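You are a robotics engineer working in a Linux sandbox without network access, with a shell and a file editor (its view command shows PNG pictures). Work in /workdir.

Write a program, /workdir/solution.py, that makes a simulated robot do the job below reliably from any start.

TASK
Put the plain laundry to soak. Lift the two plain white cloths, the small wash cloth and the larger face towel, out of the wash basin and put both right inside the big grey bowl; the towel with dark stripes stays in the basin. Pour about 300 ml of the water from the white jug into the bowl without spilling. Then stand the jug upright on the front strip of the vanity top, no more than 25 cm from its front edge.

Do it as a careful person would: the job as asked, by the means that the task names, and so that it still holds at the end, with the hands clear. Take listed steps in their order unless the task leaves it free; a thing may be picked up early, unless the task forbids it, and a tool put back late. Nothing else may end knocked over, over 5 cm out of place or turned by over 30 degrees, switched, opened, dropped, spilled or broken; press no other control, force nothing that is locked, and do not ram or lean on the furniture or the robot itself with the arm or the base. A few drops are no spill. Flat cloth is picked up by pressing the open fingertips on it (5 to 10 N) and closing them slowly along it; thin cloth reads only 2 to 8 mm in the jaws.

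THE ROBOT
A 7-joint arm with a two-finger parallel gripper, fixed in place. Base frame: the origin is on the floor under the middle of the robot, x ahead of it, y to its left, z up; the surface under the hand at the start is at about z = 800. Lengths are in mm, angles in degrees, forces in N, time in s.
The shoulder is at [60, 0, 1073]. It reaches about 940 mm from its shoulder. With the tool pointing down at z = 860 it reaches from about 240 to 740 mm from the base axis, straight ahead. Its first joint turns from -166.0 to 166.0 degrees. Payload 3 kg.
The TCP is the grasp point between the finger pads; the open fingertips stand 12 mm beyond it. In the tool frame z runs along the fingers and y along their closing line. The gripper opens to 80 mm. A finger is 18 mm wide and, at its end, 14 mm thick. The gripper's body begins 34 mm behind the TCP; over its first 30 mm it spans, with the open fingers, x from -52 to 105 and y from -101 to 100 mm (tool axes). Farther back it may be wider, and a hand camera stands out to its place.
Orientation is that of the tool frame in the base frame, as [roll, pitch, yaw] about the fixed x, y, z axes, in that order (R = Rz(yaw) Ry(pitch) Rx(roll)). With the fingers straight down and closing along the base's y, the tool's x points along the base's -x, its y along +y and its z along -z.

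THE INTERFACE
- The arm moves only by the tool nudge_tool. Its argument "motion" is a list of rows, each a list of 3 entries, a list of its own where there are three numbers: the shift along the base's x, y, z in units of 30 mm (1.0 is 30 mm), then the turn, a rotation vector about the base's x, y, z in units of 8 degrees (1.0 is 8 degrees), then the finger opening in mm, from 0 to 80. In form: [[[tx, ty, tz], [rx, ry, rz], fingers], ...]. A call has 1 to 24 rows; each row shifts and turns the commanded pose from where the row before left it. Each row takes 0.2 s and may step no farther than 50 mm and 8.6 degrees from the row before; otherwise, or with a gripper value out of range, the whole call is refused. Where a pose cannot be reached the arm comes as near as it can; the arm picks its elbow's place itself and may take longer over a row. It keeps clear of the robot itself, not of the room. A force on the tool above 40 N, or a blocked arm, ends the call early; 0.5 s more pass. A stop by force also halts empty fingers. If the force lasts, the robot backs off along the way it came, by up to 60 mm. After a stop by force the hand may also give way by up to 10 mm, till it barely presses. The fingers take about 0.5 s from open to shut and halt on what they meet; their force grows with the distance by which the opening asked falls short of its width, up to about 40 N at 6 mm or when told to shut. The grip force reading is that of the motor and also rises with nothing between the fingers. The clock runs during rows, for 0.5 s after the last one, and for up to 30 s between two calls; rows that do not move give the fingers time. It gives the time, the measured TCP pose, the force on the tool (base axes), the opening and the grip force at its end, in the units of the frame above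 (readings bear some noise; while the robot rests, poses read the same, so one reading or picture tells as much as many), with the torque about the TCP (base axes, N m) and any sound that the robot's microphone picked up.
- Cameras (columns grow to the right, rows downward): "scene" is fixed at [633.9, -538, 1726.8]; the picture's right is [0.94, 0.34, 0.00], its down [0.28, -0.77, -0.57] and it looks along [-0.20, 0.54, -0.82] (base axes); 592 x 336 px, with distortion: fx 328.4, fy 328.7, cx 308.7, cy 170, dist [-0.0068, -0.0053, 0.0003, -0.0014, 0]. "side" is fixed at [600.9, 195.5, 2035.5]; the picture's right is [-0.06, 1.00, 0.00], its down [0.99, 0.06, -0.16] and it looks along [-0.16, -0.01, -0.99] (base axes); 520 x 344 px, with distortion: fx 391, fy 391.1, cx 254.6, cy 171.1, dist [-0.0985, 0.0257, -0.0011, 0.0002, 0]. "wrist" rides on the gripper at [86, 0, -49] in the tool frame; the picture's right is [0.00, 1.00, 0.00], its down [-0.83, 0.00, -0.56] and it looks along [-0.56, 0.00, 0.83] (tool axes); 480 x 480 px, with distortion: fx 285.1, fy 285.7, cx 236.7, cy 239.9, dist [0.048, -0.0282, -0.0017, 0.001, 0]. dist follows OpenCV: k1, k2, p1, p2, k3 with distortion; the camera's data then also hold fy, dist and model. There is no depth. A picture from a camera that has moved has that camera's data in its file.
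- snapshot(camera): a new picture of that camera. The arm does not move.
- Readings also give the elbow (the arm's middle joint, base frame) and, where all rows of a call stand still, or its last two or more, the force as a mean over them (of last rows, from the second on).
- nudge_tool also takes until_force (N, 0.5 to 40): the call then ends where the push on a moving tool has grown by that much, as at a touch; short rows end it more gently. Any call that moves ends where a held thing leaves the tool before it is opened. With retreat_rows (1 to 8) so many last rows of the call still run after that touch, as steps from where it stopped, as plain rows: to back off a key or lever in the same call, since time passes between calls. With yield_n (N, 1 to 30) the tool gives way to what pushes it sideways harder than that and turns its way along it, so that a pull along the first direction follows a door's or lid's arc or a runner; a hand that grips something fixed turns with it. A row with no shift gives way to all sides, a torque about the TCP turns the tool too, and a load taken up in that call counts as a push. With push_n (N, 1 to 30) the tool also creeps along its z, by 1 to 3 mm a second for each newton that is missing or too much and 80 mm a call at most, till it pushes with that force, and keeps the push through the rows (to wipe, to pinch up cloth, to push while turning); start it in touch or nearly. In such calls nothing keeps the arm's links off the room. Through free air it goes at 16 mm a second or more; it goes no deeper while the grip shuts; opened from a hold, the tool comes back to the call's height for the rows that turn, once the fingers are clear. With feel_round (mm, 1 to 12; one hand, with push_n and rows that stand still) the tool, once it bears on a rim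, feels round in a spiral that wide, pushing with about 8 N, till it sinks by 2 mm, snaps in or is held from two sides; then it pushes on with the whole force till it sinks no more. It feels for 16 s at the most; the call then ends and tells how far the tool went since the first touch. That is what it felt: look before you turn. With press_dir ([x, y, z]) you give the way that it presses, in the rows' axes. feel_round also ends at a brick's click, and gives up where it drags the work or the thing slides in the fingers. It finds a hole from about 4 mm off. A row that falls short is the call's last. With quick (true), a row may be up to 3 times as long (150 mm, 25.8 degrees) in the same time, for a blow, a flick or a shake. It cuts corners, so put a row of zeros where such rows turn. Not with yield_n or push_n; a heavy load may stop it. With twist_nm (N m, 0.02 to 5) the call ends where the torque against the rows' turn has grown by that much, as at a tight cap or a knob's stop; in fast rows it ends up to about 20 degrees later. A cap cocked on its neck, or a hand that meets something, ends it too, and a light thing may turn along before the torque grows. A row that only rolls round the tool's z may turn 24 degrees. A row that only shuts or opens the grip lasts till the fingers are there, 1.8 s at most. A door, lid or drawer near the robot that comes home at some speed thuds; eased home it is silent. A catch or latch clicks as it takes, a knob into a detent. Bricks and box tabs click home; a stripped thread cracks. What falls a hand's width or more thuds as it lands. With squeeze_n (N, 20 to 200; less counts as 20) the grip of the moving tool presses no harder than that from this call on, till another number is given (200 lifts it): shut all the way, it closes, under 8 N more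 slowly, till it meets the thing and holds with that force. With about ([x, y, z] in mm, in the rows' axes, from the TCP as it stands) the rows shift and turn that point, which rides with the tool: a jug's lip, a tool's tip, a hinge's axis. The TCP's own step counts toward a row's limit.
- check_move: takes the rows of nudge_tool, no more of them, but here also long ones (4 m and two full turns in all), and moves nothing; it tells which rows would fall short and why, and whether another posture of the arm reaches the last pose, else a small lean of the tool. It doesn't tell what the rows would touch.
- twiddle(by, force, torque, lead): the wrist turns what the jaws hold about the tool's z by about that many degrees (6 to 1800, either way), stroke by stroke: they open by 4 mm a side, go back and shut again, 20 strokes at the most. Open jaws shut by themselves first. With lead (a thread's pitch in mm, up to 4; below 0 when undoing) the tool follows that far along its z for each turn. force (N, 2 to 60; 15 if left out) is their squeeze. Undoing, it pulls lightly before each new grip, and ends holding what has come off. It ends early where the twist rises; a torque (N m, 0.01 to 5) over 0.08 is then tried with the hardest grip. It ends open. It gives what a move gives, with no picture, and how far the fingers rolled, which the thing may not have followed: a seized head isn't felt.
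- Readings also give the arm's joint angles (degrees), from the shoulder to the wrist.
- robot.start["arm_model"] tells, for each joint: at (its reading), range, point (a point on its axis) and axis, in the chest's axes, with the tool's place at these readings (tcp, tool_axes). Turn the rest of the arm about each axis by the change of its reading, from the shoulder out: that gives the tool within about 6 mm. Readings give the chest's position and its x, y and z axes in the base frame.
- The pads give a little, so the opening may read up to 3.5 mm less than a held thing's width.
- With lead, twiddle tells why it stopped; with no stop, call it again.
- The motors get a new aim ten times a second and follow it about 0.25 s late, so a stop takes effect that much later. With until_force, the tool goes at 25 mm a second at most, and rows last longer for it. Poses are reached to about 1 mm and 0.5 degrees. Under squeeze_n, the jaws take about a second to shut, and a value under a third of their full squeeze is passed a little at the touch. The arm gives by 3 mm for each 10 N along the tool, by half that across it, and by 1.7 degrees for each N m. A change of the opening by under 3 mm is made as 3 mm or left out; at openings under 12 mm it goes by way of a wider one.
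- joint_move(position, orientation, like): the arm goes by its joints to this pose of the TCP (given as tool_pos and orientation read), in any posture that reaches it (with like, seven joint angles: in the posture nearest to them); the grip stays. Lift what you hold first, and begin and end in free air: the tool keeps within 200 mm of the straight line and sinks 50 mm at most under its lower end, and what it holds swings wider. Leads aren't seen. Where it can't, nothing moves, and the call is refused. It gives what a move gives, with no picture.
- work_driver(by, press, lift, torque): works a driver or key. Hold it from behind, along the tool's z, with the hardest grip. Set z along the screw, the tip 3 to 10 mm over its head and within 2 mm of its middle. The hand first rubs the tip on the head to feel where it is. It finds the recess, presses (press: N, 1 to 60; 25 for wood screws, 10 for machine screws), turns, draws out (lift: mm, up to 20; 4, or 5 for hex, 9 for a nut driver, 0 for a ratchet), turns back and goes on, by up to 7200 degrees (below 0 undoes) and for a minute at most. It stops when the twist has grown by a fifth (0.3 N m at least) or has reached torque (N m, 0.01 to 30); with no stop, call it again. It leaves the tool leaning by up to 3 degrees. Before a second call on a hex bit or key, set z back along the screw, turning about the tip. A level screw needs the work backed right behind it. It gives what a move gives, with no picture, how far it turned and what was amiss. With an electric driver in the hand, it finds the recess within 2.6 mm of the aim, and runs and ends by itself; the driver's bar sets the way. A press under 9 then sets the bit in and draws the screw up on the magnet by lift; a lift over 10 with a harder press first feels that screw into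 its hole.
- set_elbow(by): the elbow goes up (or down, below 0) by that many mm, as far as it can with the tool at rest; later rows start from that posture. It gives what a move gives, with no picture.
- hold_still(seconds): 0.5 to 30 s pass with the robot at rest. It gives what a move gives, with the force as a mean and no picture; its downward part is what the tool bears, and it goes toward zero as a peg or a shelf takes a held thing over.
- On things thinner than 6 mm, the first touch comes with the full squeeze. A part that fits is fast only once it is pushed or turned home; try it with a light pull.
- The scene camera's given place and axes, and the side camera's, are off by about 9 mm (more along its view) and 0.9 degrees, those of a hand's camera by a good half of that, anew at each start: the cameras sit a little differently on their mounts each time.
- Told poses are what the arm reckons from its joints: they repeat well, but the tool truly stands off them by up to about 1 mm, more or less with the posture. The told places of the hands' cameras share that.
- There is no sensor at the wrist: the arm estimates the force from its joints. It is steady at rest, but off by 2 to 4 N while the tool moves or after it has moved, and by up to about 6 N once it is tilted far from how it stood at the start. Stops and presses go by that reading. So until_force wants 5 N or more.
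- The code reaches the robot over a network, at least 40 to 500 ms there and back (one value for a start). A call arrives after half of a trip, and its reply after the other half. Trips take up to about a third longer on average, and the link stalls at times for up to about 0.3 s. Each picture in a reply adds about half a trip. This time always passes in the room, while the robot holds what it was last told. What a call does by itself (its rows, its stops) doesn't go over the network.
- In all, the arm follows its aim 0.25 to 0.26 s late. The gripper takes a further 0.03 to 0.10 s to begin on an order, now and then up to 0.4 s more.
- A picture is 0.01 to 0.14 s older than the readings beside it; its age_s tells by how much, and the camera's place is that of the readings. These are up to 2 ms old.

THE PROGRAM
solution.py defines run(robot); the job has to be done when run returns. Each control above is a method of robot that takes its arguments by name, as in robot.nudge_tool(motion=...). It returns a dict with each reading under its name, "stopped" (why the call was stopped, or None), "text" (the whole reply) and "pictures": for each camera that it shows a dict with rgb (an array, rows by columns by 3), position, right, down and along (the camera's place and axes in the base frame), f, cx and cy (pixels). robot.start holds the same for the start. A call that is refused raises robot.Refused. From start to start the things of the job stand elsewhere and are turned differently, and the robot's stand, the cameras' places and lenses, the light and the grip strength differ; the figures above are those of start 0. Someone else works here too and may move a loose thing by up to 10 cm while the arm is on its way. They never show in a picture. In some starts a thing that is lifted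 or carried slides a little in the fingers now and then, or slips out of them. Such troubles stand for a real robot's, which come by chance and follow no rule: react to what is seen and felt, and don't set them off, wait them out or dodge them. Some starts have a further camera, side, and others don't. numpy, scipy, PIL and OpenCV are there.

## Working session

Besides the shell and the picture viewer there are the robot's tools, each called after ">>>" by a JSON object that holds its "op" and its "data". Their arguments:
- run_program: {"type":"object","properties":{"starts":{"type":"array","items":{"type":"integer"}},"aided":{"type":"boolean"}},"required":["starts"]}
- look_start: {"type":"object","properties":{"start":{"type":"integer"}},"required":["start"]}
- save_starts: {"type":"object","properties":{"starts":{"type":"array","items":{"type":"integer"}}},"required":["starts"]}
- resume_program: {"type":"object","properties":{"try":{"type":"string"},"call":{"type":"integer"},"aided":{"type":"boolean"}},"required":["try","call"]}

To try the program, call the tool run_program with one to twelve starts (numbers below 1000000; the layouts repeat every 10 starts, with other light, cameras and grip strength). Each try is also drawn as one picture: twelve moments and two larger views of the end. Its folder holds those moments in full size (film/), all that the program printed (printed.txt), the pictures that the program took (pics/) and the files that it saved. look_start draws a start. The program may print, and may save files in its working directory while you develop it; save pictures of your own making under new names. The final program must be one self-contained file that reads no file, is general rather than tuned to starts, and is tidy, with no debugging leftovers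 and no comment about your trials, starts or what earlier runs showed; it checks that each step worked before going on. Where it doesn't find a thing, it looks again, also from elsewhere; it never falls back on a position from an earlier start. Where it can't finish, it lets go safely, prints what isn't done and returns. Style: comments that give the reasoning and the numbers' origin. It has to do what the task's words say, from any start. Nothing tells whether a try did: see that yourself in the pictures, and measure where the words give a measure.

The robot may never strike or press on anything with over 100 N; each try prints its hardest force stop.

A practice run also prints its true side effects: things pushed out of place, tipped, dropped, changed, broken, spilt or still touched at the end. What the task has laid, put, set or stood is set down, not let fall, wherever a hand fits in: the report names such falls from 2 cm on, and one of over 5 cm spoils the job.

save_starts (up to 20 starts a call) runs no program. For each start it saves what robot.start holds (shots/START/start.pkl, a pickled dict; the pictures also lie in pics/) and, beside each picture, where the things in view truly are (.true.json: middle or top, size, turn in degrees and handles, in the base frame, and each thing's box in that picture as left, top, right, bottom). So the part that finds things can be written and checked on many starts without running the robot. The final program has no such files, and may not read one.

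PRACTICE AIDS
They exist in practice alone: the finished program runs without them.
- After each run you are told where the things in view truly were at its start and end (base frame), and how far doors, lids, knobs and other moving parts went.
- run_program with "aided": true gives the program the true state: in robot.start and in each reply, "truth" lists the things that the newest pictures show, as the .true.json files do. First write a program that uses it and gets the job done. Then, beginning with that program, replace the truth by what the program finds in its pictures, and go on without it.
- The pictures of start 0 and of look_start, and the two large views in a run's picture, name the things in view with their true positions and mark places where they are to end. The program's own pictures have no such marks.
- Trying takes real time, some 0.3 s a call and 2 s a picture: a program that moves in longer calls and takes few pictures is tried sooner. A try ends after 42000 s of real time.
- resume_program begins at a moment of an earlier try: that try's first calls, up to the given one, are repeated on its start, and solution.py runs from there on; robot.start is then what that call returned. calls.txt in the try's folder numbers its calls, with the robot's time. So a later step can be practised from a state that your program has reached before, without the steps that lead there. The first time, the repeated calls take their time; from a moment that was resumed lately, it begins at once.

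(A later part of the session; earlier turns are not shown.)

```bash
cd /workdir; python3 -c "
import pickle,json
for s in range(20):
    d=pickle.load(open(f'shots/{s}/start.pkl','rb'))
    print(s,d['tool_pos'],d['orientation'],{c:(p['position'],p['rgb'].shape,p['f']) for c,p in d['pictures'].items()})
    t=json.load(open(f'shots/{s}/pics/000_scene.true.json'))
    print('   ',t)
"
```

```text
0 [407.5, 277.7, 1242.8] [180.0, 0.0, 180.0] {'scene': (array([ 633.9, -538. , 1726.8]), (336, 592, 3), 328.4), 'wrist': (array([ 321.5,  277.3, 1292.2]), (480, 480, 3), 285.1), 'side': (array([ 600.9,  195.5, 2035.5]), (344, 520, 3), 391.0)}
    {'time_s': 0.0, 'things': [{'name': 'small wash cloth', 'centre': [757.0, 257.0, 716.0], 'corners': [[803.0, 363.0, 704.0], [743.0, 369.0, 687.0], [706.0, 154.0, 755.0], [754.0, 152.0, 760.0]], 'top_z': 782.0, 'own_corners': [[728.0, 151.0, 759.0], [799.0, 206.0, 723.0], [744.0, 366.0, 695.0], [779.0, 371.0, 694.0]], 'lies_open': 0.26, 'box': [393, 149, 421, 186]}, {'name': 'soaking bowl', 'centre': [438.0, -58.0, 875.0], 'size': [360.0, 320.0, 150.0], 'yaw': -89.0, 'tilt': 0, 'foot_top_z': [800.0, 950.0], 'box': [230, 126, 363, 250]}, {'name': 'white face towel', 'centre': [745.0, 305.0, 723.0], 'corners': [[835.0, 285.0, 741.0], [832.0, 390.0, 728.0], [623.0, 344.0, 712.0], [607.0, 256.0, 713.0]], 'top_z': 775.0, 'own_corners': [[851.0, 358.0, 757.0], [753.0, 374.0, 707.0], [608.0, 283.0, 720.0], [623.0, 344.0, 712.0]], 'lies_open': 0.21, 'box': [371, 140, 444, 172]}, {'name': 'white jug', 'centre': [416.0, 364.0, 873.0], 'size': [161.0, 120.0, 145.0], 'yaw': -131.0, 'tilt': 0, 'foot_top_z': [800.0, 946.0], 'box': [315, 71, 357, 120]}, {'name': 'front strip of the vanity top', 'top': [383.0, 191.0, 800.0], 'size': [1110.0, 254.0], 'yaw':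 -89.0}]}
1 [484.8, -60.5, 1250.9] [-180.0, 0.0, -179.9] {'scene': (array([-298.5, -839.5, 1536.1]), (336, 592, 3), 303.1), 'wrist': (array([ 398.8,  -61.2, 1300.2]), (480, 480, 3), 285.1), 'side': (array([   3.1, -265.4, 1984.5]), (344, 520, 3), 419.7)}
    {'time_s': 0.0, 'things': [{'name': 'small wash cloth', 'centre': [675.0, -417.0, 724.0], 'corners': [[781.0, -370.0, 712.0], [740.0, -326.0, 695.0], [568.0, -458.0, 763.0], [602.0, -493.0, 768.0]], 'top_z': 790.0, 'own_corners': [[582.0, -475.0, 767.0], [671.0, -483.0, 731.0], [739.0, -328.0, 703.0], [769.0, -348.0, 702.0]], 'lies_open': 0.26, 'box': [375, 160, 401, 181]}, {'name': 'soaking bowl', 'centre': [227.0, -433.0, 883.0], 'size': [360.0, 320.0, 150.0], 'yaw': -132.0, 'tilt': 0, 'foot_top_z': [808.0, 958.0], 'box': [269, 149, 392, 260]}, {'name': 'white face towel', 'centre': [700.0, -374.0, 731.0], 'corners': [[752.0, -449.0, 749.0], [820.0, -370.0, 736.0], [635.0, -262.0, 720.0], [564.0, -316.0, 721.0]], 'top_z': 783.0, 'own_corners': [[813.0, -407.0, 765.0], [752.0, -329.0, 715.0], [583.0, -298.0, 728.0], [635.0, -262.0, 720.0]], 'lies_open': 0.21, 'box': [373, 148, 405, 177]}, {'name': 'white jug', 'centre': [380.0, -173.0, 881.0], 'size': [161.0, 120.0, 145.0], 'yaw': -106.0, 'tilt': 0, 'foot_top_z': [808.0, 954.0], 'box': [278, 122, 310, 155]}, {'name': 'front strip of the vanity top', 'top': [355.0, -213.0, 808.0], 'size': [1110.0, 254.0], 'yaw': -132.0}, {'name': 'dryer plug', 'centre': [891.0, 96.0, 1260.0], 'size': [30.0, 49.0, 45.0], 'yaw': -42.0, 'tilt': 90, 'foot_top_z': [1235.0, 1285.0], 'box': [328, 3, 335, 16]}]}
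2 [367.4, 125.4, 1280.0] [-180.0, 0.0, -180.0] {'scene': (array([ 758.7, -555.9, 1836.9]), (336, 592, 3), 308.3), 'wrist': (array([ 281.3,  124.7, 1329.2]), (480, 480, 3), 285.1), 'side': (array([ 347.1, -905.8, 1414.4]), (344, 520, 3), 430.4)}
    {'time_s': 0.0, 'things': [{'name': 'small wash cloth', 'centre': [852.0, 84.0, 715.0], 'corners': [[908.0, 186.0, 702.0], [848.0, 196.0, 685.0], [793.0, -14.0, 753.0], [841.0, -21.0, 759.0]], 'top_z': 780.0, 'own_corners': [[814.0, -19.0, 758.0], [890.0, 29.0, 722.0], [849.0, 194.0, 694.0], [884.0, 195.0, 692.0]], 'lies_open': 0.26, 'box': [377, 177, 408, 214]}, {'name': 'soaking bowl', 'centre': [507.0, -203.0, 874.0], 'size': [360.0, 320.0, 150.0], 'yaw': -94.0, 'tilt': 0, 'foot_top_z': [799.0, 949.0], 'box': [218, 141, 345, 261]}, {'name': 'white face towel', 'centre': [845.0, 133.0, 721.0], 'corners': [[933.0, 105.0, 739.0], [938.0, 210.0, 727.0], [726.0, 182.0, 710.0], [703.0, 96.0, 711.0]], 'top_z': 773.0, 'own_corners': [[955.0, 176.0, 756.0], [859.0, 201.0, 705.0], [707.0, 122.0, 718.0], [726.0, 182.0, 710.0]], 'lies_open': 0.21, 'box': [364, 164, 431, 201]}, {'name': 'white jug', 'centre': [527.0, 242.0, 871.0], 'size': [161.0, 120.0, 145.0], 'yaw': 90.0, 'tilt': 0, 'foot_top_z': [799.0, 944.0], 'box': [326, 92, 358, 139]}, {'name': 'front strip of the vanity top', 'top': [475.0, 50.0, 799.0], 'size': [1110.0, 254.0], 'yaw': -94.0}]}
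3 [456.1, 57.7, 1219.6] [180.0, -0.1, 180.0] {'scene': (array([ -23.4, -474.7, 1797.1]), (336, 592, 3), 460.8), 'wrist': (array([ 370.1,   57. , 1268.9]), (480, 480, 3), 285.1), 'side': (array([ 749.4,   37.8, 2003.6]), (344, 520, 3), 373.5)}
    {'time_s': 0.0, 'things': [{'name': 'small wash cloth', 'centre': [781.0, 85.0, 715.0], 'corners': [[826.0, 192.0, 703.0], [766.0, 197.0, 686.0], [732.0, -18.0, 754.0], [781.0, -20.0, 759.0]], 'top_z': 781.0, 'own_corners': [[754.0, -21.0, 758.0], [825.0, 35.0, 722.0], [767.0, 194.0, 694.0], [802.0, 200.0, 693.0]], 'lies_open': 0.26, 'box': [322, 104, 381, 133]}, {'name': 'soaking bowl', 'centre': [468.0, -235.0, 874.0], 'size': [360.0, 320.0, 150.0], 'yaw': -88.0, 'tilt': 0, 'foot_top_z': [799.0, 949.0], 'box': [285, 130, 473, 295]}, {'name': 'white face towel', 'centre': [770.0, 134.0, 722.0], 'corners': [[859.0, 115.0, 740.0], [854.0, 220.0, 727.0], [646.0, 170.0, 711.0], [632.0, 82.0, 712.0]], 'top_z': 774.0, 'own_corners': [[874.0, 188.0, 756.0], [776.0, 202.0, 706.0], [633.0, 109.0, 719.0], [646.0, 170.0, 711.0]], 'lies_open': 0.21, 'box': [303, 75, 363, 148]}, {'name': 'white jug', 'centre': [361.0, 165.0, 872.0], 'size': [161.0, 120.0, 145.0], 'yaw': 91.0, 'tilt': 0, 'foot_top_z': [799.0, 945.0], 'box': [204, 117, 254, 186]}, {'name': 'front strip of the vanity top', 'top': [409.0, 14.0, 800.0], 'size': [1110.0, 254.0], 'yaw': -88.0}]}
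4 [354.9, 264.3, 1249.1] [-180.0, 0.0, 180.0] {'scene': (array([ -41.3, -767.6, 2038.8]), (336, 592, 3), 458.5), 'wrist': (array([ 268.8,  263.7, 1298.2]), (480, 480, 3), 285.1), 'side': (array([ 283.3, -958.6, 1332.6]), (344, 520, 3), 430.4)}
    {'time_s': 0.0, 'things': [{'name': 'small wash cloth', 'centre': [781.0, 55.0, 707.0], 'corners': [[837.0, 156.0, 694.0], [778.0, 167.0, 677.0], [720.0, -42.0, 745.0], [768.0, -50.0, 751.0]], 'top_z': 772.0, 'own_corners': [[742.0, -47.0, 750.0], [818.0, 0.0, 714.0], [779.0, 165.0, 686.0], [814.0, 166.0, 685.0]], 'lies_open': 0.26, 'box': [354, 124, 391, 159]}, {'name': 'soaking bowl', 'centre': [433.0, -228.0, 866.0], 'size': [360.0, 320.0, 150.0], 'yaw': -95.0, 'tilt': 0, 'foot_top_z': [791.0, 941.0], 'box': [279, 147, 419, 276]}, {'name': 'white face towel', 'centre': [774.0, 104.0, 713.0], 'corners': [[862.0, 75.0, 731.0], [868.0, 180.0, 719.0], [656.0, 154.0, 702.0], [632.0, 69.0, 704.0]], 'top_z': 765.0, 'own_corners': [[885.0, 146.0, 748.0], [789.0, 172.0, 697.0], [636.0, 94.0, 710.0], [656.0, 154.0, 702.0]], 'lies_open': 0.21, 'box': [332, 105, 388, 150]}, {'name': 'white jug', 'centre': [392.0, 117.0, 864.0], 'size': [161.0, 120.0, 145.0], 'yaw': -6.0, 'tilt': 0, 'foot_top_z': [791.0, 936.0], 'box': [247, 121, 296, 174]}, {'name': 'dryer plug', 'centre': [644.0, 595.0, 1243.0], 'size': [30.0, 49.0, 45.0], 'yaw': -5.0, 'tilt': 90, 'foot_top_z': [1218.0, 1267.0]}]}
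5 [354.0, 155.1, 1180.6] [-180.0, 0.0, -179.9] {'scene': (array([ 939.3,  444.1, 1824.8]), (336, 592, 3), 360.3), 'wrist': (array([ 268. ,  154.4, 1229.7]), (480, 480, 3), 285.1), 'side': (array([1036. , -228.7, 1388.5]), (344, 520, 3), 430.4)}
    {'time_s': 0.0, 'things': [{'name': 'small wash cloth', 'centre': [448.0, 698.0, 714.0], 'corners': [[395.0, 801.0, 701.0], [353.0, 758.0, 684.0], [496.0, 594.0, 752.0], [528.0, 630.0, 758.0]], 'top_z': 779.0, 'own_corners': [[512.0, 609.0, 757.0], [514.0, 699.0, 721.0], [355.0, 757.0, 693.0], [374.0, 788.0, 691.0]], 'lies_open': 0.26, 'box': [367, 212, 392, 234]}, {'name': 'soaking bowl', 'centre': [492.0, 252.0, 873.0], 'size': [360.0, 320.0, 150.0], 'yaw': -38.0, 'tilt': 0, 'foot_top_z': [798.0, 948.0], 'box': [177, 128, 327, 264]}, {'name': 'white face towel', 'centre': [403.0, 720.0, 720.0], 'corners': [[475.0, 777.0, 738.0], [392.0, 840.0, 726.0], [296.0, 649.0, 709.0], [354.0, 582.0, 710.0]], 'top_z': 772.0, 'own_corners': [[429.0, 835.0, 755.0], [355.0, 770.0, 704.0], [335.0, 599.0, 717.0], [296.0, 649.0, 709.0]], 'lies_open': 0.21, 'box': [362, 176, 403, 215]}, {'name': 'white jug', 'centre': [209.0, 384.0, 870.0], 'size': [161.0, 120.0, 145.0], 'yaw': 18.0, 'tilt': 0, 'foot_top_z': [798.0, 943.0], 'box': [288, 90, 326, 148]}, {'name': 'front strip of the vanity top', 'top': [264.0, 367.0, 798.0], 'size': [1110.0, 254.0], 'yaw': -38.0}]}
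6 [422.0, 211.7, 1248.6] [-179.9, 0.0, 179.9] {'scene': (array([ 402.1, -445.3, 1762.6]), (336, 592, 3), 444.2), 'wrist': (array([ 335.7,  211.5, 1298. ]), (480, 480, 3), 285.1), 'side': (array([ 819.2,  259. , 1966.3]), (344, 520, 3), 362.7)}
    {'time_s': 0.0, 'things': [{'name': 'small wash cloth', 'centre': [605.0, 528.0, 711.0], 'corners': [[573.0, 639.0, 698.0], [523.0, 604.0, 681.0], [632.0, 416.0, 749.0], [671.0, 445.0, 755.0]], 'top_z': 776.0, 'own_corners': [[651.0, 428.0, 754.0], [670.0, 516.0, 718.0], [526.0, 603.0, 690.0], [549.0, 629.0, 688.0]], 'lies_open': 0.26, 'box': [323, 117, 377, 146]}, {'name': 'soaking bowl', 'centre': [563.0, 81.0, 870.0], 'size': [360.0, 320.0, 150.0], 'yaw': -49.0, 'tilt': 0, 'foot_top_z': [795.0, 945.0], 'box': [271, 141, 460, 308]}, {'name': 'white face towel', 'centre': [566.0, 558.0, 717.0], 'corners': [[647.0, 600.0, 735.0], [577.0, 678.0, 723.0], [447.0, 509.0, 706.0], [491.0, 431.0, 707.0]], 'top_z': 769.0, 'own_corners': [[613.0, 666.0, 752.0], [528.0, 615.0, 701.0], [475.0, 452.0, 714.0], [447.0, 509.0, 706.0]], 'lies_open': 0.21, 'box': [302, 90, 362, 158]}, {'name': 'white jug', 'centre': [254.0, 463.0, 867.0], 'size': [161.0, 120.0, 145.0], 'yaw': 83.0, 'tilt': 0, 'foot_top_z': [795.0, 940.0], 'box': [207, 84, 254, 152]}, {'name': 'front strip of the vanity top', 'top': [361.0, 238.0, 795.0], 'size': [1110.0, 254.0], 'yaw': -49.0}]}
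7 [342.1, 305.8, 1282.1] [180.0, 0.0, -180.0] {'scene': (array([ 392.6, -318.5, 1736.4]), (336, 592, 3), 458.1), 'wrist': (array([ 255.7,  305.1, 1331.5]), (480, 480, 3), 285.1), 'side': (array([1065.3, -102. , 1410.3]), (344, 520, 3), 430.4)}
    {'time_s': 0.0, 'things': [{'name': 'small wash cloth', 'centre': [393.0, 704.0, 711.0], 'corners': [[341.0, 807.0, 699.0], [299.0, 764.0, 682.0], [440.0, 599.0, 750.0], [473.0, 635.0, 755.0]], 'top_z': 777.0, 'own_corners': [[456.0, 614.0, 754.0], [460.0, 704.0, 718.0], [301.0, 763.0, 690.0], [320.0, 793.0, 689.0]], 'lies_open': 0.26, 'box': [330, 106, 386, 133]}, {'name': 'soaking bowl', 'centre': [434.0, 257.0, 870.0], 'size': [360.0, 320.0, 150.0], 'yaw': -39.0, 'tilt': 0, 'foot_top_z': [795.0, 945.0], 'box': [274, 126, 467, 294]}, {'name': 'white face towel', 'centre': [349.0, 726.0, 718.0], 'corners': [[421.0, 782.0, 736.0], [338.0, 846.0, 723.0], [241.0, 656.0, 707.0], [299.0, 588.0, 708.0]], 'top_z': 770.0, 'own_corners': [[376.0, 841.0, 752.0], [301.0, 776.0, 702.0], [279.0, 606.0, 715.0], [241.0, 656.0, 707.0]], 'lies_open': 0.21, 'box': [309, 78, 370, 144]}, {'name': 'white jug', 'centre': [160.0, 538.0, 868.0], 'size': [161.0, 120.0, 145.0], 'yaw': 153.0, 'tilt': 0, 'foot_top_z': [795.0, 941.0], 'box': [248, 83, 300, 150]}, {'name': 'front strip of the vanity top', 'top': [207.0, 374.0, 796.0], 'size': [1110.0, 254.0], 'yaw': -39.0}]}
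8 [455.1, 59.7, 1249.7] [-180.0, 0.1, 179.8] {'scene': (array([  41.4, -569.6, 1721.3]), (336, 592, 3), 388.0), 'wrist': (array([ 368.9,   59.4, 1298.9]), (480, 480, 3), 285.1), 'side': (array([ 761.4, -814.4, 1392.7]), (344, 520, 3), 430.4)}
    {'time_s': 0.0, 'things': [{'name': 'small wash cloth', 'centre': [759.0, 148.0, 717.0], 'corners': [[808.0, 253.0, 704.0], [748.0, 260.0, 687.0], [706.0, 47.0, 755.0], [754.0, 43.0, 761.0]], 'top_z': 782.0, 'own_corners': [[728.0, 43.0, 760.0], [800.0, 96.0, 724.0], [749.0, 258.0, 696.0], [784.0, 262.0, 695.0]], 'lies_open': 0.26, 'box': [361, 105, 403, 136]}, {'name': 'soaking bowl', 'centre': [433.0, -159.0, 876.0], 'size': [360.0, 320.0, 150.0], 'yaw': -90.0, 'tilt': 0, 'foot_top_z': [801.0, 951.0], 'box': [284, 122, 451, 268]}, {'name': 'white face towel', 'centre': [749.0, 197.0, 723.0], 'corners': [[838.0, 175.0, 741.0], [837.0, 279.0, 729.0], [628.0, 238.0, 712.0], [610.0, 151.0, 714.0]], 'top_z': 775.0, 'own_corners': [[856.0, 247.0, 758.0], [759.0, 265.0, 707.0], [612.0, 177.0, 720.0], [628.0, 238.0, 712.0]], 'lies_open': 0.21, 'box': [338, 84, 397, 128]}, {'name': 'white jug', 'centre': [328.0, 252.0, 874.0], 'size': [161.0, 120.0, 145.0], 'yaw': -29.0, 'tilt': 0, 'foot_top_z': [801.0, 946.0], 'box': [221, 84, 281, 144]}, {'name': 'front strip of the vanity top', 'top': [385.0, 91.0, 801.0], 'size': [1110.0, 254.0], 'yaw': -90.0}, {'name': 'patterned pull-over jacket', 'centre': [842.0, 111.0, 1393.0], 'corners': [[877.0, 385.0, 1525.0], [836.0, 381.0, 1380.0], [823.0, -185.0, 1507.0], [823.0, -185.0, 1483.0]], 'top_z': 1788.0, 'own_corners': [[837.0, 341.0, 1066.0], [825.0, -128.0, 1066.0], [824.0, -145.0, 1642.0], [871.0, 359.0, 1637.0]], 'lies_open': 0.12, 'neck': [849.0, 110.0, 1768.0], 'box': [382, -6, 550, 85]}]}
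9 [296.7, -397.5, 1229.7] [180.0, 0.0, -180.0] {'scene': (array([-147.9, -759.1, 1836.1]), (336, 592, 3), 328.0), 'wrist': (array([ 210.5, -398.1, 1278.9]), (480, 480, 3), 285.1), 'side': (array([ 377. ,   22.1, 1982.3]), (344, 520, 3), 270.1)}
    {'time_s': 0.0, 'things': [{'name': 'small wash cloth', 'centre': [564.0, -539.0, 709.0], 'corners': [[676.0, -509.0, 697.0], [642.0, -459.0, 680.0], [452.0, -564.0, 748.0], [480.0, -604.0, 754.0]], 'top_z': 775.0, 'own_corners': [[464.0, -583.0, 752.0], [551.0, -604.0, 717.0], [641.0, -461.0, 689.0], [667.0, -485.0, 687.0]], 'lies_open': 0.26, 'box': [384, 120, 407, 161]}, {'name': 'soaking bowl', 'centre': [118.0, -489.0, 869.0], 'size': [360.0, 320.0, 150.0], 'yaw': -140.0, 'tilt': 0, 'foot_top_z': [794.0, 944.0], 'box': [246, 131, 361, 249]}, {'name': 'white face towel', 'centre': [595.0, -500.0, 716.0], 'corners': [[635.0, -583.0, 734.0], [715.0, -514.0, 722.0], [548.0, -381.0, 705.0], [470.0, -423.0, 706.0]], 'top_z': 768.0, 'own_corners': [[702.0, -550.0, 751.0], [653.0, -463.0, 700.0], [491.0, -408.0, 713.0], [548.0, -381.0, 705.0]], 'lies_open': 0.21, 'box': [357, 110, 423, 144]}, {'name': 'white jug', 'centre': [361.0, -190.0, 866.0], 'size': [161.0, 120.0, 145.0], 'yaw': 31.0, 'tilt': 0, 'foot_top_z': [794.0, 939.0], 'box': [275, 71, 310, 123]}, {'name': 'front strip of the vanity top', 'top': [278.0, -290.0, 794.0], 'size': [1110.0, 254.0], 'yaw': -140.0}, {'name': 'patterned pull-over jacket', 'centre': [589.0, -626.0, 1386.0], 'corners': [[821.0, -476.0, 1518.0], [791.0, -448.0, 1373.0], [351.0, -803.0, 1500.0], [351.0, -803.0, 1476.0]], 'top_z': 1781.0, 'own_corners': [[762.0, -474.0, 1059.0], [396.0, -768.0, 1058.0], [382.0, -778.0, 1635.0], [797.0, -488.0, 1629.0]], 'lies_open': 0.12, 'neck': [593.0, -632.0, 1760.0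], 'box': [439, -7, 619, 168]}]}
< truncated lines 21-22 >
....0, 727.0], 'corners': [[835.0, 285.0, 745.0], [832.0, 390.0, 733.0], [623.0, 344.0, 716.0], [607.0, 256.0, 717.0]], 'top_z': 779.0, 'own_corners': [[851.0, 358.0, 762.0], [753.0, 374.0, 711.0], [608.0, 283.0, 724.0], [623.0, 344.0, 716.0]], 'lies_open': 0.21, 'box': [365, 162, 428, 188]}, {'name': 'white jug', 'centre': [416.0, 364.0, 877.0], 'size': [161.0, 120.0, 145.0], 'yaw': -131.0, 'tilt': 0, 'foot_top_z': [805.0, 950.0], 'box': [315, 103, 350, 145]}, {'name': 'front strip of the vanity top', 'top': [383.0, 191.0, 805.0], 'size': [1110.0, 254.0], 'yaw': -89.0}]}
11 [124.1, -402.6, 1187.2] [179.8, 0.0, 179.9] {'scene': (array([   92.9, -1026.3,  1643. ]), (336, 592, 3), 354.8), 'wrist': (array([  38. , -402.9, 1236.5]), (480, 480, 3), 285.1), 'side': (array([ 350.3, -568.6, 2001. ]), (344, 520, 3), 304.5)}
    {'time_s': 0.0, 'things': [{'name': 'small wash cloth', 'centre': [675.0, -417.0, 715.0], 'corners': [[781.0, -371.0, 702.0], [740.0, -326.0, 685.0], [568.0, -458.0, 753.0], [602.0, -493.0, 759.0]], 'top_z': 780.0, 'own_corners': [[582.0, -475.0, 758.0], [671.0, -484.0, 722.0], [739.0, -328.0, 694.0], [768.0, -349.0, 692.0]], 'lies_open': 0.26, 'box': [403, 153, 438, 189]}, {'name': 'soaking bowl', 'centre': [227.0, -433.0, 874.0], 'size': [360.0, 320.0, 150.0], 'yaw': -132.0, 'tilt': 0, 'foot_top_z': [799.0, 949.0], 'box': [217, 110, 367, 243]}, {'name': 'white face towel', 'centre': [699.0, -374.0, 721.0], 'corners': [[751.0, -449.0, 739.0], [820.0, -370.0, 727.0], [635.0, -263.0, 710.0], [564.0, -317.0, 711.0]], 'top_z': 773.0, 'own_corners': [[813.0, -407.0, 756.0], [752.0, -329.0, 705.0], [583.0, -298.0, 718.0], [635.0, -263.0, 710.0]], 'lies_open': 0.21, 'box': [382, 140, 460, 176]}, {'name':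 'white jug', 'centre': [380.0, -174.0, 871.0], 'size': [161.0, 120.0, 145.0], 'yaw': -106.0, 'tilt': 0, 'foot_top_z': [799.0, 944.0], 'box': [301, 73, 339, 122]}, {'name': 'front strip of the vanity top', 'top': [355.0, -213.0, 799.0], 'size': [1110.0, 254.0], 'yaw': -132.0}]}
12 [415.9, 90.1, 1226.4] [-180.0, 0.0, 179.9] {'scene': (array([  634.8, -1064.5,  1864.7]), (336, 592, 3), 452.9), 'wrist': (array([ 329.6,   89.6, 1275.9]), (480, 480, 3), 285.1), 'side': (array([ 708.2,    9.6, 2048.8]), (344, 520, 3), 404.3)}
    {'time_s': 0.0, 'things': [{'name': 'small wash cloth', 'centre': [852.0, 84.0, 724.0], 'corners': [[908.0, 186.0, 712.0], [848.0, 196.0, 695.0], [793.0, -14.0, 763.0], [841.0, -21.0, 768.0]], 'top_z': 790.0, 'own_corners': [[814.0, -19.0, 767.0], [890.0, 29.0, 732.0], [849.0, 194.0, 704.0], [884.0, 195.0, 702.0]], 'lies_open': 0.26, 'box': [396, 144, 424, 176]}, {'name': 'soaking bowl', 'centre': [507.0, -203.0, 884.0], 'size': [360.0, 320.0, 150.0], 'yaw': -94.0, 'tilt': 0, 'foot_top_z': [809.0, 959.0], 'box': [235, 122, 365, 243]}, {'name': 'white face towel', 'centre': [845.0, 133.0, 731.0], 'corners': [[933.0, 105.0, 749.0], [938.0, 210.0, 736.0], [726.0, 182.0, 720.0], [703.0, 96.0, 721.0]], 'top_z': 783.0, 'own_corners': [[955.0, 176.0, 766.0], [859.0, 201.0, 715.0], [707.0, 122.0, 728.0], [726.0, 182.0, 720.0]], 'lies_open': 0.21, 'box': [368, 134, 443, 165]}, {'name': 'white jug', 'centre': [527.0, 242.0, 881.0], 'size': [161.0, 120.0, 145.0], 'yaw': 90.0, 'tilt': 0, 'foot_top_z': [809.0, 954.0], 'box': [307, 67, 342, 121]}, {'name': 'front strip of the vanity top', 'top': [475.0, 50.0, 809.0], 'size': [1110.0, 254.0], 'yaw': -94.0}]}
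13 [416.7, -261.1, 1229.3] [-179.9, -0.1, -180.0] {'scene': (array([ 356.9, -865.2, 1566. ]), (336, 592, 3), 374.0), 'wrist': (array([ 330.7, -261.7, 1278.5]), (480, 480, 3), 285.1), 'side': (array([ 423.4, -103. , 2043.4]), (344, 520, 3), 282.5)}
    {'time_s': 0.0, 'things': [{'name': 'small wash cloth', 'centre': [781.0, 85.0, 718.0], 'corners': [[826.0, 192.0, 706.0], [766.0, 197.0, 688.0], [732.0, -18.0, 757.0], [781.0, -20.0, 762.0]], 'top_z': 784.0, 'own_corners': [[754.0, -21.0, 761.0], [825.0, 35.0, 725.0], [767.0, 194.0, 697.0], [802.0, 200.0, 696.0]], 'lies_open': 0.26, 'box': [386, 117, 416, 145]}, {'name': 'soaking bowl', 'centre': [468.0, -235.0, 877.0], 'size': [360.0, 320.0, 150.0], 'yaw': -88.0, 'tilt': 0, 'foot_top_z': [802.0, 952.0], 'box': [257, 107, 404, 242]}, {'name': 'white face towel', 'centre': [770.0, 134.0, 725.0], 'corners': [[859.0, 115.0, 743.0], [854.0, 220.0, 730.0], [646.0, 170.0, 714.0], [632.0, 82.0, 715.0]], 'top_z': 776.0, 'own_corners': [[874.0, 188.0, 759.0], [776.0, 202.0, 708.0], [633.0, 109.0, 722.0], [646.0, 170.0, 714.0]], 'lies_open': 0.21, 'box': [381, 101, 422, 139]}, {'name': 'white jug', 'centre': [361.0, 165.0, 875.0], 'size': [161.0, 120.0, 145.0], 'yaw': 91.0, 'tilt': 0, 'foot_top_z': [802.0, 947.0], 'box': [255, 62, 294, 118]}, {'name': 'front strip of the vanity top', 'top': [409.0, 14.0, 802.0], 'size': [1110.0, 254.0], 'yaw': -88.0}]}
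14 [504.5, -4.3, 1289.6] [-180.0, 0.0, 179.9] {'scene': (array([ 241.8, -582.9, 1843. ]), (336, 592, 3), 347.4), 'wrist': (array([ 418.3,   -4.8, 1338.8]), (480, 480, 3), 285.1), 'side': (array([ 499. , -955.9, 1392.7]), (344, 520, 3), 430.4)}
    {'time_s': 0.0, 'things': [{'name': 'small wash cloth', 'centre': [781.0, 55.0, 725.0], 'corners': [[837.0, 156.0, 712.0], [778.0, 167.0, 695.0], [720.0, -42.0, 763.0], [768.0, -50.0, 769.0]], 'top_z': 791.0, 'own_corners': [[742.0, -48.0, 768.0], [818.0, 0.0, 732.0], [779.0, 165.0, 704.0], [814.0, 166.0, 703.0]], 'lies_open': 0.26, 'box': [381, 114, 409, 156]}, {'name': 'soaking bowl', 'centre': [433.0, -228.0, 884.0], 'size': [360.0, 320.0, 150.0], 'yaw': -95.0, 'tilt': 0, 'foot_top_z': [809.0, 959.0], 'box': [274, 140, 402, 268]}, {'name': 'white face towel', 'centre': [775.0, 104.0, 731.0], 'corners': [[862.0, 75.0, 749.0], [868.0, 180.0, 737.0], [656.0, 154.0, 721.0], [632.0, 68.0, 722.0]], 'top_z': 783.0, 'own_corners': [[885.0, 146.0, 766.0], [789.0, 172.0, 715.0], [636.0, 94.0, 728.0], [656.0, 154.0, 721.0]], 'lies_open': 0.21, 'box': [355, 101, 415, 144]}, {'name': 'white jug', 'centre': [392.0, 117.0, 882.0], 'size': [161.0, 120.0, 145.0], 'yaw': -6.0, 'tilt': 0, 'foot_top_z': [809.0, 954.0], 'box': [263, 93, 315, 145]}, {'name': 'front strip of the vanity top', 'top': [403.0, 25.0, 809.0], 'size': [1110.0, 254.0], 'yaw': -95.0}, {'name': 'patterned pull-over jacket', 'centre': [861.0, 12.0, 1401.0], 'corners': [[916.0, 282.0, 1533.0], [875.0, 281.0, 1389.0], [820.0, -282.0, 1515.0], [821.0, -282.0, 1491.0]], 'top_z': 1796.0, 'own_corners': [[872.0, 242.0, 1074.0], [827.0, -226.0, 1074.0], [825.0, -242.0, 1650.0], [907.0, 257.0, 1645.0]], 'lies_open': 0.12, 'neck': [867.0, 11.0, 1776.0], 'box': [421, -5, 616, 145]}]}
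15 [5.2, 391.5, 1207.0] [-180.0, 0.0, -180.0] {'scene': (array([ 914.2, -241.3, 1558.1]), (336, 592, 3), 315.3), 'wrist': (array([ -81.3,  391.1, 1256.5]), (480, 480, 3), 285.1), 'side': (array([1697.6, -456.8, 1735.9]), (344, 520, 3), 430.4)}
    {'time_s': 0.0, 'things': [{'name': 'small wash cloth', 'centre': [448.0, 698.0, 724.0], 'corners': [[395.0, 801.0, 712.0], [353.0, 758.0, 694.0], [496.0, 594.0, 763.0], [528.0, 630.0, 768.0]], 'top_z': 790.0, 'own_corners': [[512.0, 609.0, 767.0], [514.0, 699.0, 731.0], [355.0, 757.0, 703.0], [374.0, 788.0, 702.0]], 'lies_open': 0.26, 'box': [375, 145, 402, 168]}, {'name': 'soaking bowl', 'centre': [492.0, 252.0, 883.0], 'size': [360.0, 320.0, 150.0], 'yaw': -38.0, 'tilt': 0, 'foot_top_z': [808.0, 958.0], 'box': [264, 137, 392, 253]}, {'name': 'white face towel', 'centre': [403.0, 720.0, 731.0], 'corners': [[475.0, 777.0, 749.0], [392.0, 840.0, 736.0], [296.0, 649.0, 720.0], [354.0, 582.0, 721.0]], 'top_z': 782.0, 'own_corners': [[429.0, 835.0, 765.0], [355.0, 770.0, 714.0], [335.0, 599.0, 728.0], [296.0, 649.0, 720.0]], 'lies_open': 0.21, 'box': [371, 132, 406, 164]}, {'name': 'white jug', 'centre': [209.0, 384.0, 881.0], 'size': [161.0, 120.0, 145.0], 'yaw': 18.0, 'tilt': 0, 'foot_top_z': [808.0, 953.0], 'box': [265, 109, 310, 147]}]}
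16 [131.8, 460.1, 1248.1] [-180.0, 0.0, 179.8] {'scene': (array([ 485.1, -374.2, 1834.9]), (336, 592, 3), 351.0), 'wrist': (array([  45.4,  460.1, 1297.4]), (480, 480, 3), 285.1), 'side': (array([1232.1, -270.9, 1376.5]), (344, 520, 3), 430.4)}
    {'time_s': 0.0, 'things': [{'name': 'small wash cloth', 'centre': [605.0, 528.0, 725.0], 'corners': [[573.0, 639.0, 713.0], [523.0, 604.0, 696.0], [632.0, 416.0, 764.0], [671.0, 445.0, 769.0]], 'top_z': 791.0, 'own_corners': [[651.0, 428.0, 768.0], [670.0, 516.0, 733.0], [526.0, 603.0, 705.0], [549.0, 629.0, 703.0]], 'lies_open': 0.26, 'box': [337, 132, 376, 164]}, {'name': 'soaking bowl', 'centre': [563.0, 81.0, 885.0], 'size': [360.0, 320.0, 150.0], 'yaw': -49.0, 'tilt': 0, 'foot_top_z': [810.0, 960.0], 'box': [280, 159, 425, 294]}, {'name': 'white face towel', 'centre': [566.0, 558.0, 732.0], 'corners': [[647.0, 600.0, 750.0], [577.0, 678.0, 737.0], [447.0, 509.0, 721.0], [491.0, 431.0, 722.0]], 'top_z': 784.0, 'own_corners': [[613.0, 666.0, 767.0], [528.0, 615.0, 716.0], [475.0, 452.0, 729.0], [447.0, 509.0, 721.0]], 'lies_open': 0.21, 'box': [318, 112, 369, 166]}, {'name': 'white jug', 'centre': [254.0, 463.0, 882.0], 'size': [161.0, 120.0, 145.0], 'yaw': 83.0, 'tilt': 0, 'foot_top_z': [810.0, 955.0], 'box': [244, 102, 280, 155]}, {'name': 'front strip of the vanity top', 'top': [361.0, 238.0, 810.0], 'size': [1110.0, 254.0], 'yaw': -49.0}, {'name': 'dryer plug', 'centre': [124.0, 809.0, 1261.0], 'size': [30.0, 49.0, 45.0], 'yaw': 41.0, 'tilt': 90, 'foot_top_z': [1237.0, 1286.0]}, {'name': 'hair dryer', 'centre': [256.0, 858.0, 1210.0], 'size': [72.0, 186.0, 236.0], 'yaw': -49.0, 'tilt': 0, 'foot_top_z': [1091.0, 1329.0], 'box': [263, -6, 273, 17]}, {'name': 'dryer cord', 'centre': [262.0, 871.0, 1125.0], 'corners': [[304.0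, 928.0, 1016.0], [131.0, 801.0, 1237.0], [131.0, 801.0, 1207.0], [324.0, 894.0, 1062.0]], 'top_z': 1237.0, 'box': [237, -6, 296, 28]}]}
17 [168.4, 454.5, 1277.0] [180.0, -0.1, 179.9] {'scene': (array([1239.1,  -63.7, 1874. ]), (336, 592, 3), 417.2), 'wrist': (array([  82.6,  454.2, 1326.4]), (480, 480, 3), 285.1), 'side': (array([ 479.5,   65.8, 1971.6]), (344, 520, 3), 333.6)}
    {'time_s': 0.0, 'things': [{'name': 'small wash cloth', 'centre': [393.0, 704.0, 722.0], 'corners': [[341.0, 807.0, 710.0], [299.0, 764.0, 693.0], [440.0, 599.0, 761.0], [473.0, 635.0, 767.0]], 'top_z': 788.0, 'own_corners': [[456.0, 614.0, 765.0], [460.0, 704.0, 730.0], [301.0, 763.0, 702.0], [320.0, 793.0, 700.0]], 'lies_open': 0.26, 'box': [381, 172, 408, 202]}, {'name': 'soaking bowl', 'centre': [434.0, 257.0, 882.0], 'size': [360.0, 320.0, 150.0], 'yaw': -39.0, 'tilt': 0, 'foot_top_z': [807.0, 957.0], 'box': [227, 146, 349, 259]}, {'name': 'white face towel', 'centre': [349.0, 726.0, 729.0], 'corners': [[421.0, 782.0, 747.0], [338.0, 846.0, 735.0], [241.0, 656.0, 718.0], [299.0, 588.0, 719.0]], 'top_z': 781.0, 'own_corners': [[376.0, 841.0, 764.0], [301.0, 776.0, 713.0], [279.0, 606.0, 726.0], [241.0, 656.0, 718.0]], 'lies_open': 0.21, 'box': [357, 163, 425, 190]}, {'name': 'white jug', 'centre': [160.0, 538.0, 879.0], 'size': [161.0, 120.0, 145.0], 'yaw': 153.0, 'tilt': 0, 'foot_top_z': [807.0, 952.0], 'box': [316, 108, 349, 157]}, {'name': 'front strip of the vanity top', 'top': [207.0, 374.0, 807.0], 'size': [1110.0, 254.0], 'yaw': -39.0}]}
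18 [542.5, -101.0, 1256.5] [179.9, 0.0, 180.0] {'scene': (array([ 119.3, -658.4, 1668.1]), (336, 592, 3), 388.5), 'wrist': (array([ 456.6, -101.7, 1305.9]), (480, 480, 3), 285.1), 'side': (array([ 702.8, -860.3, 1325.5]), (344, 520, 3), 430.4)}
    {'time_s': 0.0, 'things': [{'name': 'small wash cloth', 'centre': [759.0, 149.0, 716.0], 'corners': [[808.0, 254.0, 704.0], [748.0, 260.0, 687.0], [706.0, 47.0, 755.0], [754.0, 43.0, 761.0]], 'top_z': 782.0, 'own_corners': [[728.0, 44.0, 759.0], [800.0, 96.0, 724.0], [749.0, 258.0, 696.0], [784.0, 262.0, 694.0]], 'lies_open': 0.26, 'box': [356, 107, 393, 139]}, {'name': 'soaking bowl', 'centre': [433.0, -159.0, 876.0], 'size': [360.0, 320.0, 150.0], 'yaw': -90.0, 'tilt': 0, 'foot_top_z': [801.0, 951.0], 'box': [258, 117, 423, 263]}, {'name': 'white face towel', 'centre': [749.0, 197.0, 723.0], 'corners': [[838.0, 175.0, 741.0], [837.0, 280.0, 729.0], [628.0, 239.0, 712.0], [610.0, 151.0, 713.0]], 'top_z': 775.0, 'own_corners': [[856.0, 247.0, 758.0], [759.0, 266.0, 707.0], [612.0, 178.0, 720.0], [628.0, 239.0, 712.0]], 'lies_open': 0.21, 'box': [332, 87, 392, 126]}, {'name': 'white jug', 'centre': [328.0, 252.0, 873.0], 'size': [161.0, 120.0, 145.0], 'yaw': -28.0, 'tilt': 0, 'foot_top_z': [801.0, 946.0], 'box': [209, 75, 268, 135]}, {'name': 'patterned pull-over jacket', 'centre': [842.0, 112.0, 1393.0], 'corners': [[877.0, 385.0, 1525.0], [836.0, 381.0, 1380.0], [823.0, -184.0, 1507.0], [823.0, -184.0, 1483.0]], 'top_z': 1788.0, 'own_corners': [[837.0, 342.0, 1066.0], [825.0, -128.0, 1065.0], [824.0, -144.0, 1642.0], [870.0, 359.0, 1636.0]], 'lies_open': 0.12, 'neck': [848.0, 111.0, 1767.0], 'box': [429, -6, 528, 85]}]}
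19 [299.0, -461.0, 1202.4] [180.0, 0.0, 180.0] {'scene': (array([-337.7, -799.6, 1676.9]), (336, 592, 3), 340.1), 'wrist': (array([ 212.8, -461.7, 1251.9]), (480, 480, 3), 285.1), 'side': (array([ 342.3,  158. , 2309. ]), (344, 520, 3), 382.1)}
    {'time_s': 0.0, 'things': [{'name': 'small wash cloth', 'centre': [564.0, -539.0, 711.0], 'corners': [[676.0, -509.0, 699.0], [642.0, -459.0, 682.0], [452.0, -564.0, 750.0], [480.0, -604.0, 755.0]], 'top_z': 777.0, 'own_corners': [[463.0, -583.0, 754.0], [551.0, -604.0, 719.0], [641.0, -461.0, 691.0], [667.0, -485.0, 689.0]], 'lies_open': 0.26, 'box': [392, 126, 417, 159]}, {'name': 'soaking bowl', 'centre': [118.0, -489.0, 871.0], 'size': [360.0, 320.0, 150.0], 'yaw': -140.0, 'tilt': 0, 'foot_top_z': [796.0, 946.0], 'box': [266, 128, 392, 248]}, {'name': 'white face towel', 'centre': [595.0, -500.0, 718.0], 'corners': [[635.0, -583.0, 736.0], [714.0, -514.0, 723.0], [548.0, -381.0, 707.0], [469.0, -423.0, 708.0]], 'top_z': 770.0, 'own_corners': [[702.0, -550.0, 753.0], [653.0, -463.0, 702.0], [491.0, -408.0, 715.0], [548.0, -381.0, 707.0]], 'lies_open': 0.21, 'box': [364, 113, 425, 150]}, {'name': 'white jug', 'centre': [361.0, -190.0, 868.0], 'size': [161.0, 120.0, 145.0], 'yaw': 31.0, 'tilt': 0, 'foot_top_z': [796.0, 941.0], 'box': [277, 79, 313, 131]}, {'name': 'front strip of the vanity top', 'top': [278.0, -290.0, 796.0], 'size': [1110.0, 254.0], 'yaw': -140.0}, {'name': 'patterned pull-over jacket', 'centre': [589.0, -626.0, 1388.0], 'corners': [[820.0, -477.0, 1520.0], [791.0, -448.0, 1375.0], [351.0, -803.0, 1501.0], [351.0, -803.0, 1478.0]], 'top_z': 1782.0, 'own_corners': [[761.0, -474.0, 1061.0], [396.0, -768.0, 1060.0], [382.0, -778.0, 1637.0], [796.0, -488.0, 1631.0]], 'lies_open': 0.12, 'neck': [593.0, -632.0, 1762.0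], 'box': [432, -5, 581, 132]}]}
```

```bash
cd /workdir; mkdir -p dev view; cat > dev/mont.py <<'E'
import pickle,sys,cv2,numpy as np
def load(s): return pickle.load(open(f'/workdir/shots/{s}/start.pkl','rb'))
def mont(ims,cols,out,labels=None):
    h=max(i.shape[0] for i in ims);w=max(i.shape[1] for i in ims)
    rows=(len(ims)+cols-1)//cols
    M=np.zeros((rows*h,cols*w,3),np.uint8)
    for k,i in enumerate(ims):
        i=i.copy()
        if i.ndim==2:i=np.dstack([i]*3)
        if labels: cv2.putText(i,str(labels[k]),(4,16),0,0.55,(255,255,0),1)
        M[k//cols*h:k//cols*h+i.shape[0],k%cols*w:k%cols*w+i.shape[1]]=i
    cv2.imwrite(out,M[:,:,::-1])
if __name__=='__main__':
    cam=sys.argv[1]; ss=list(map(int,sys.argv[3:]))
    mont([load(s)['pictures'][cam]['rgb'] for s in ss],int(sys.argv[2]),'/workdir/view/m.png',ss)
E
python3 dev/mont.py wrist 4 0 1 2 3 4 5 6 7 8 9 10 11; cp view/m.png view/mw.png; python3 dev/mont.py scene 3 0 1 2 3 4 5 6 7 8 9 10 11
```

```text
(no output)
```

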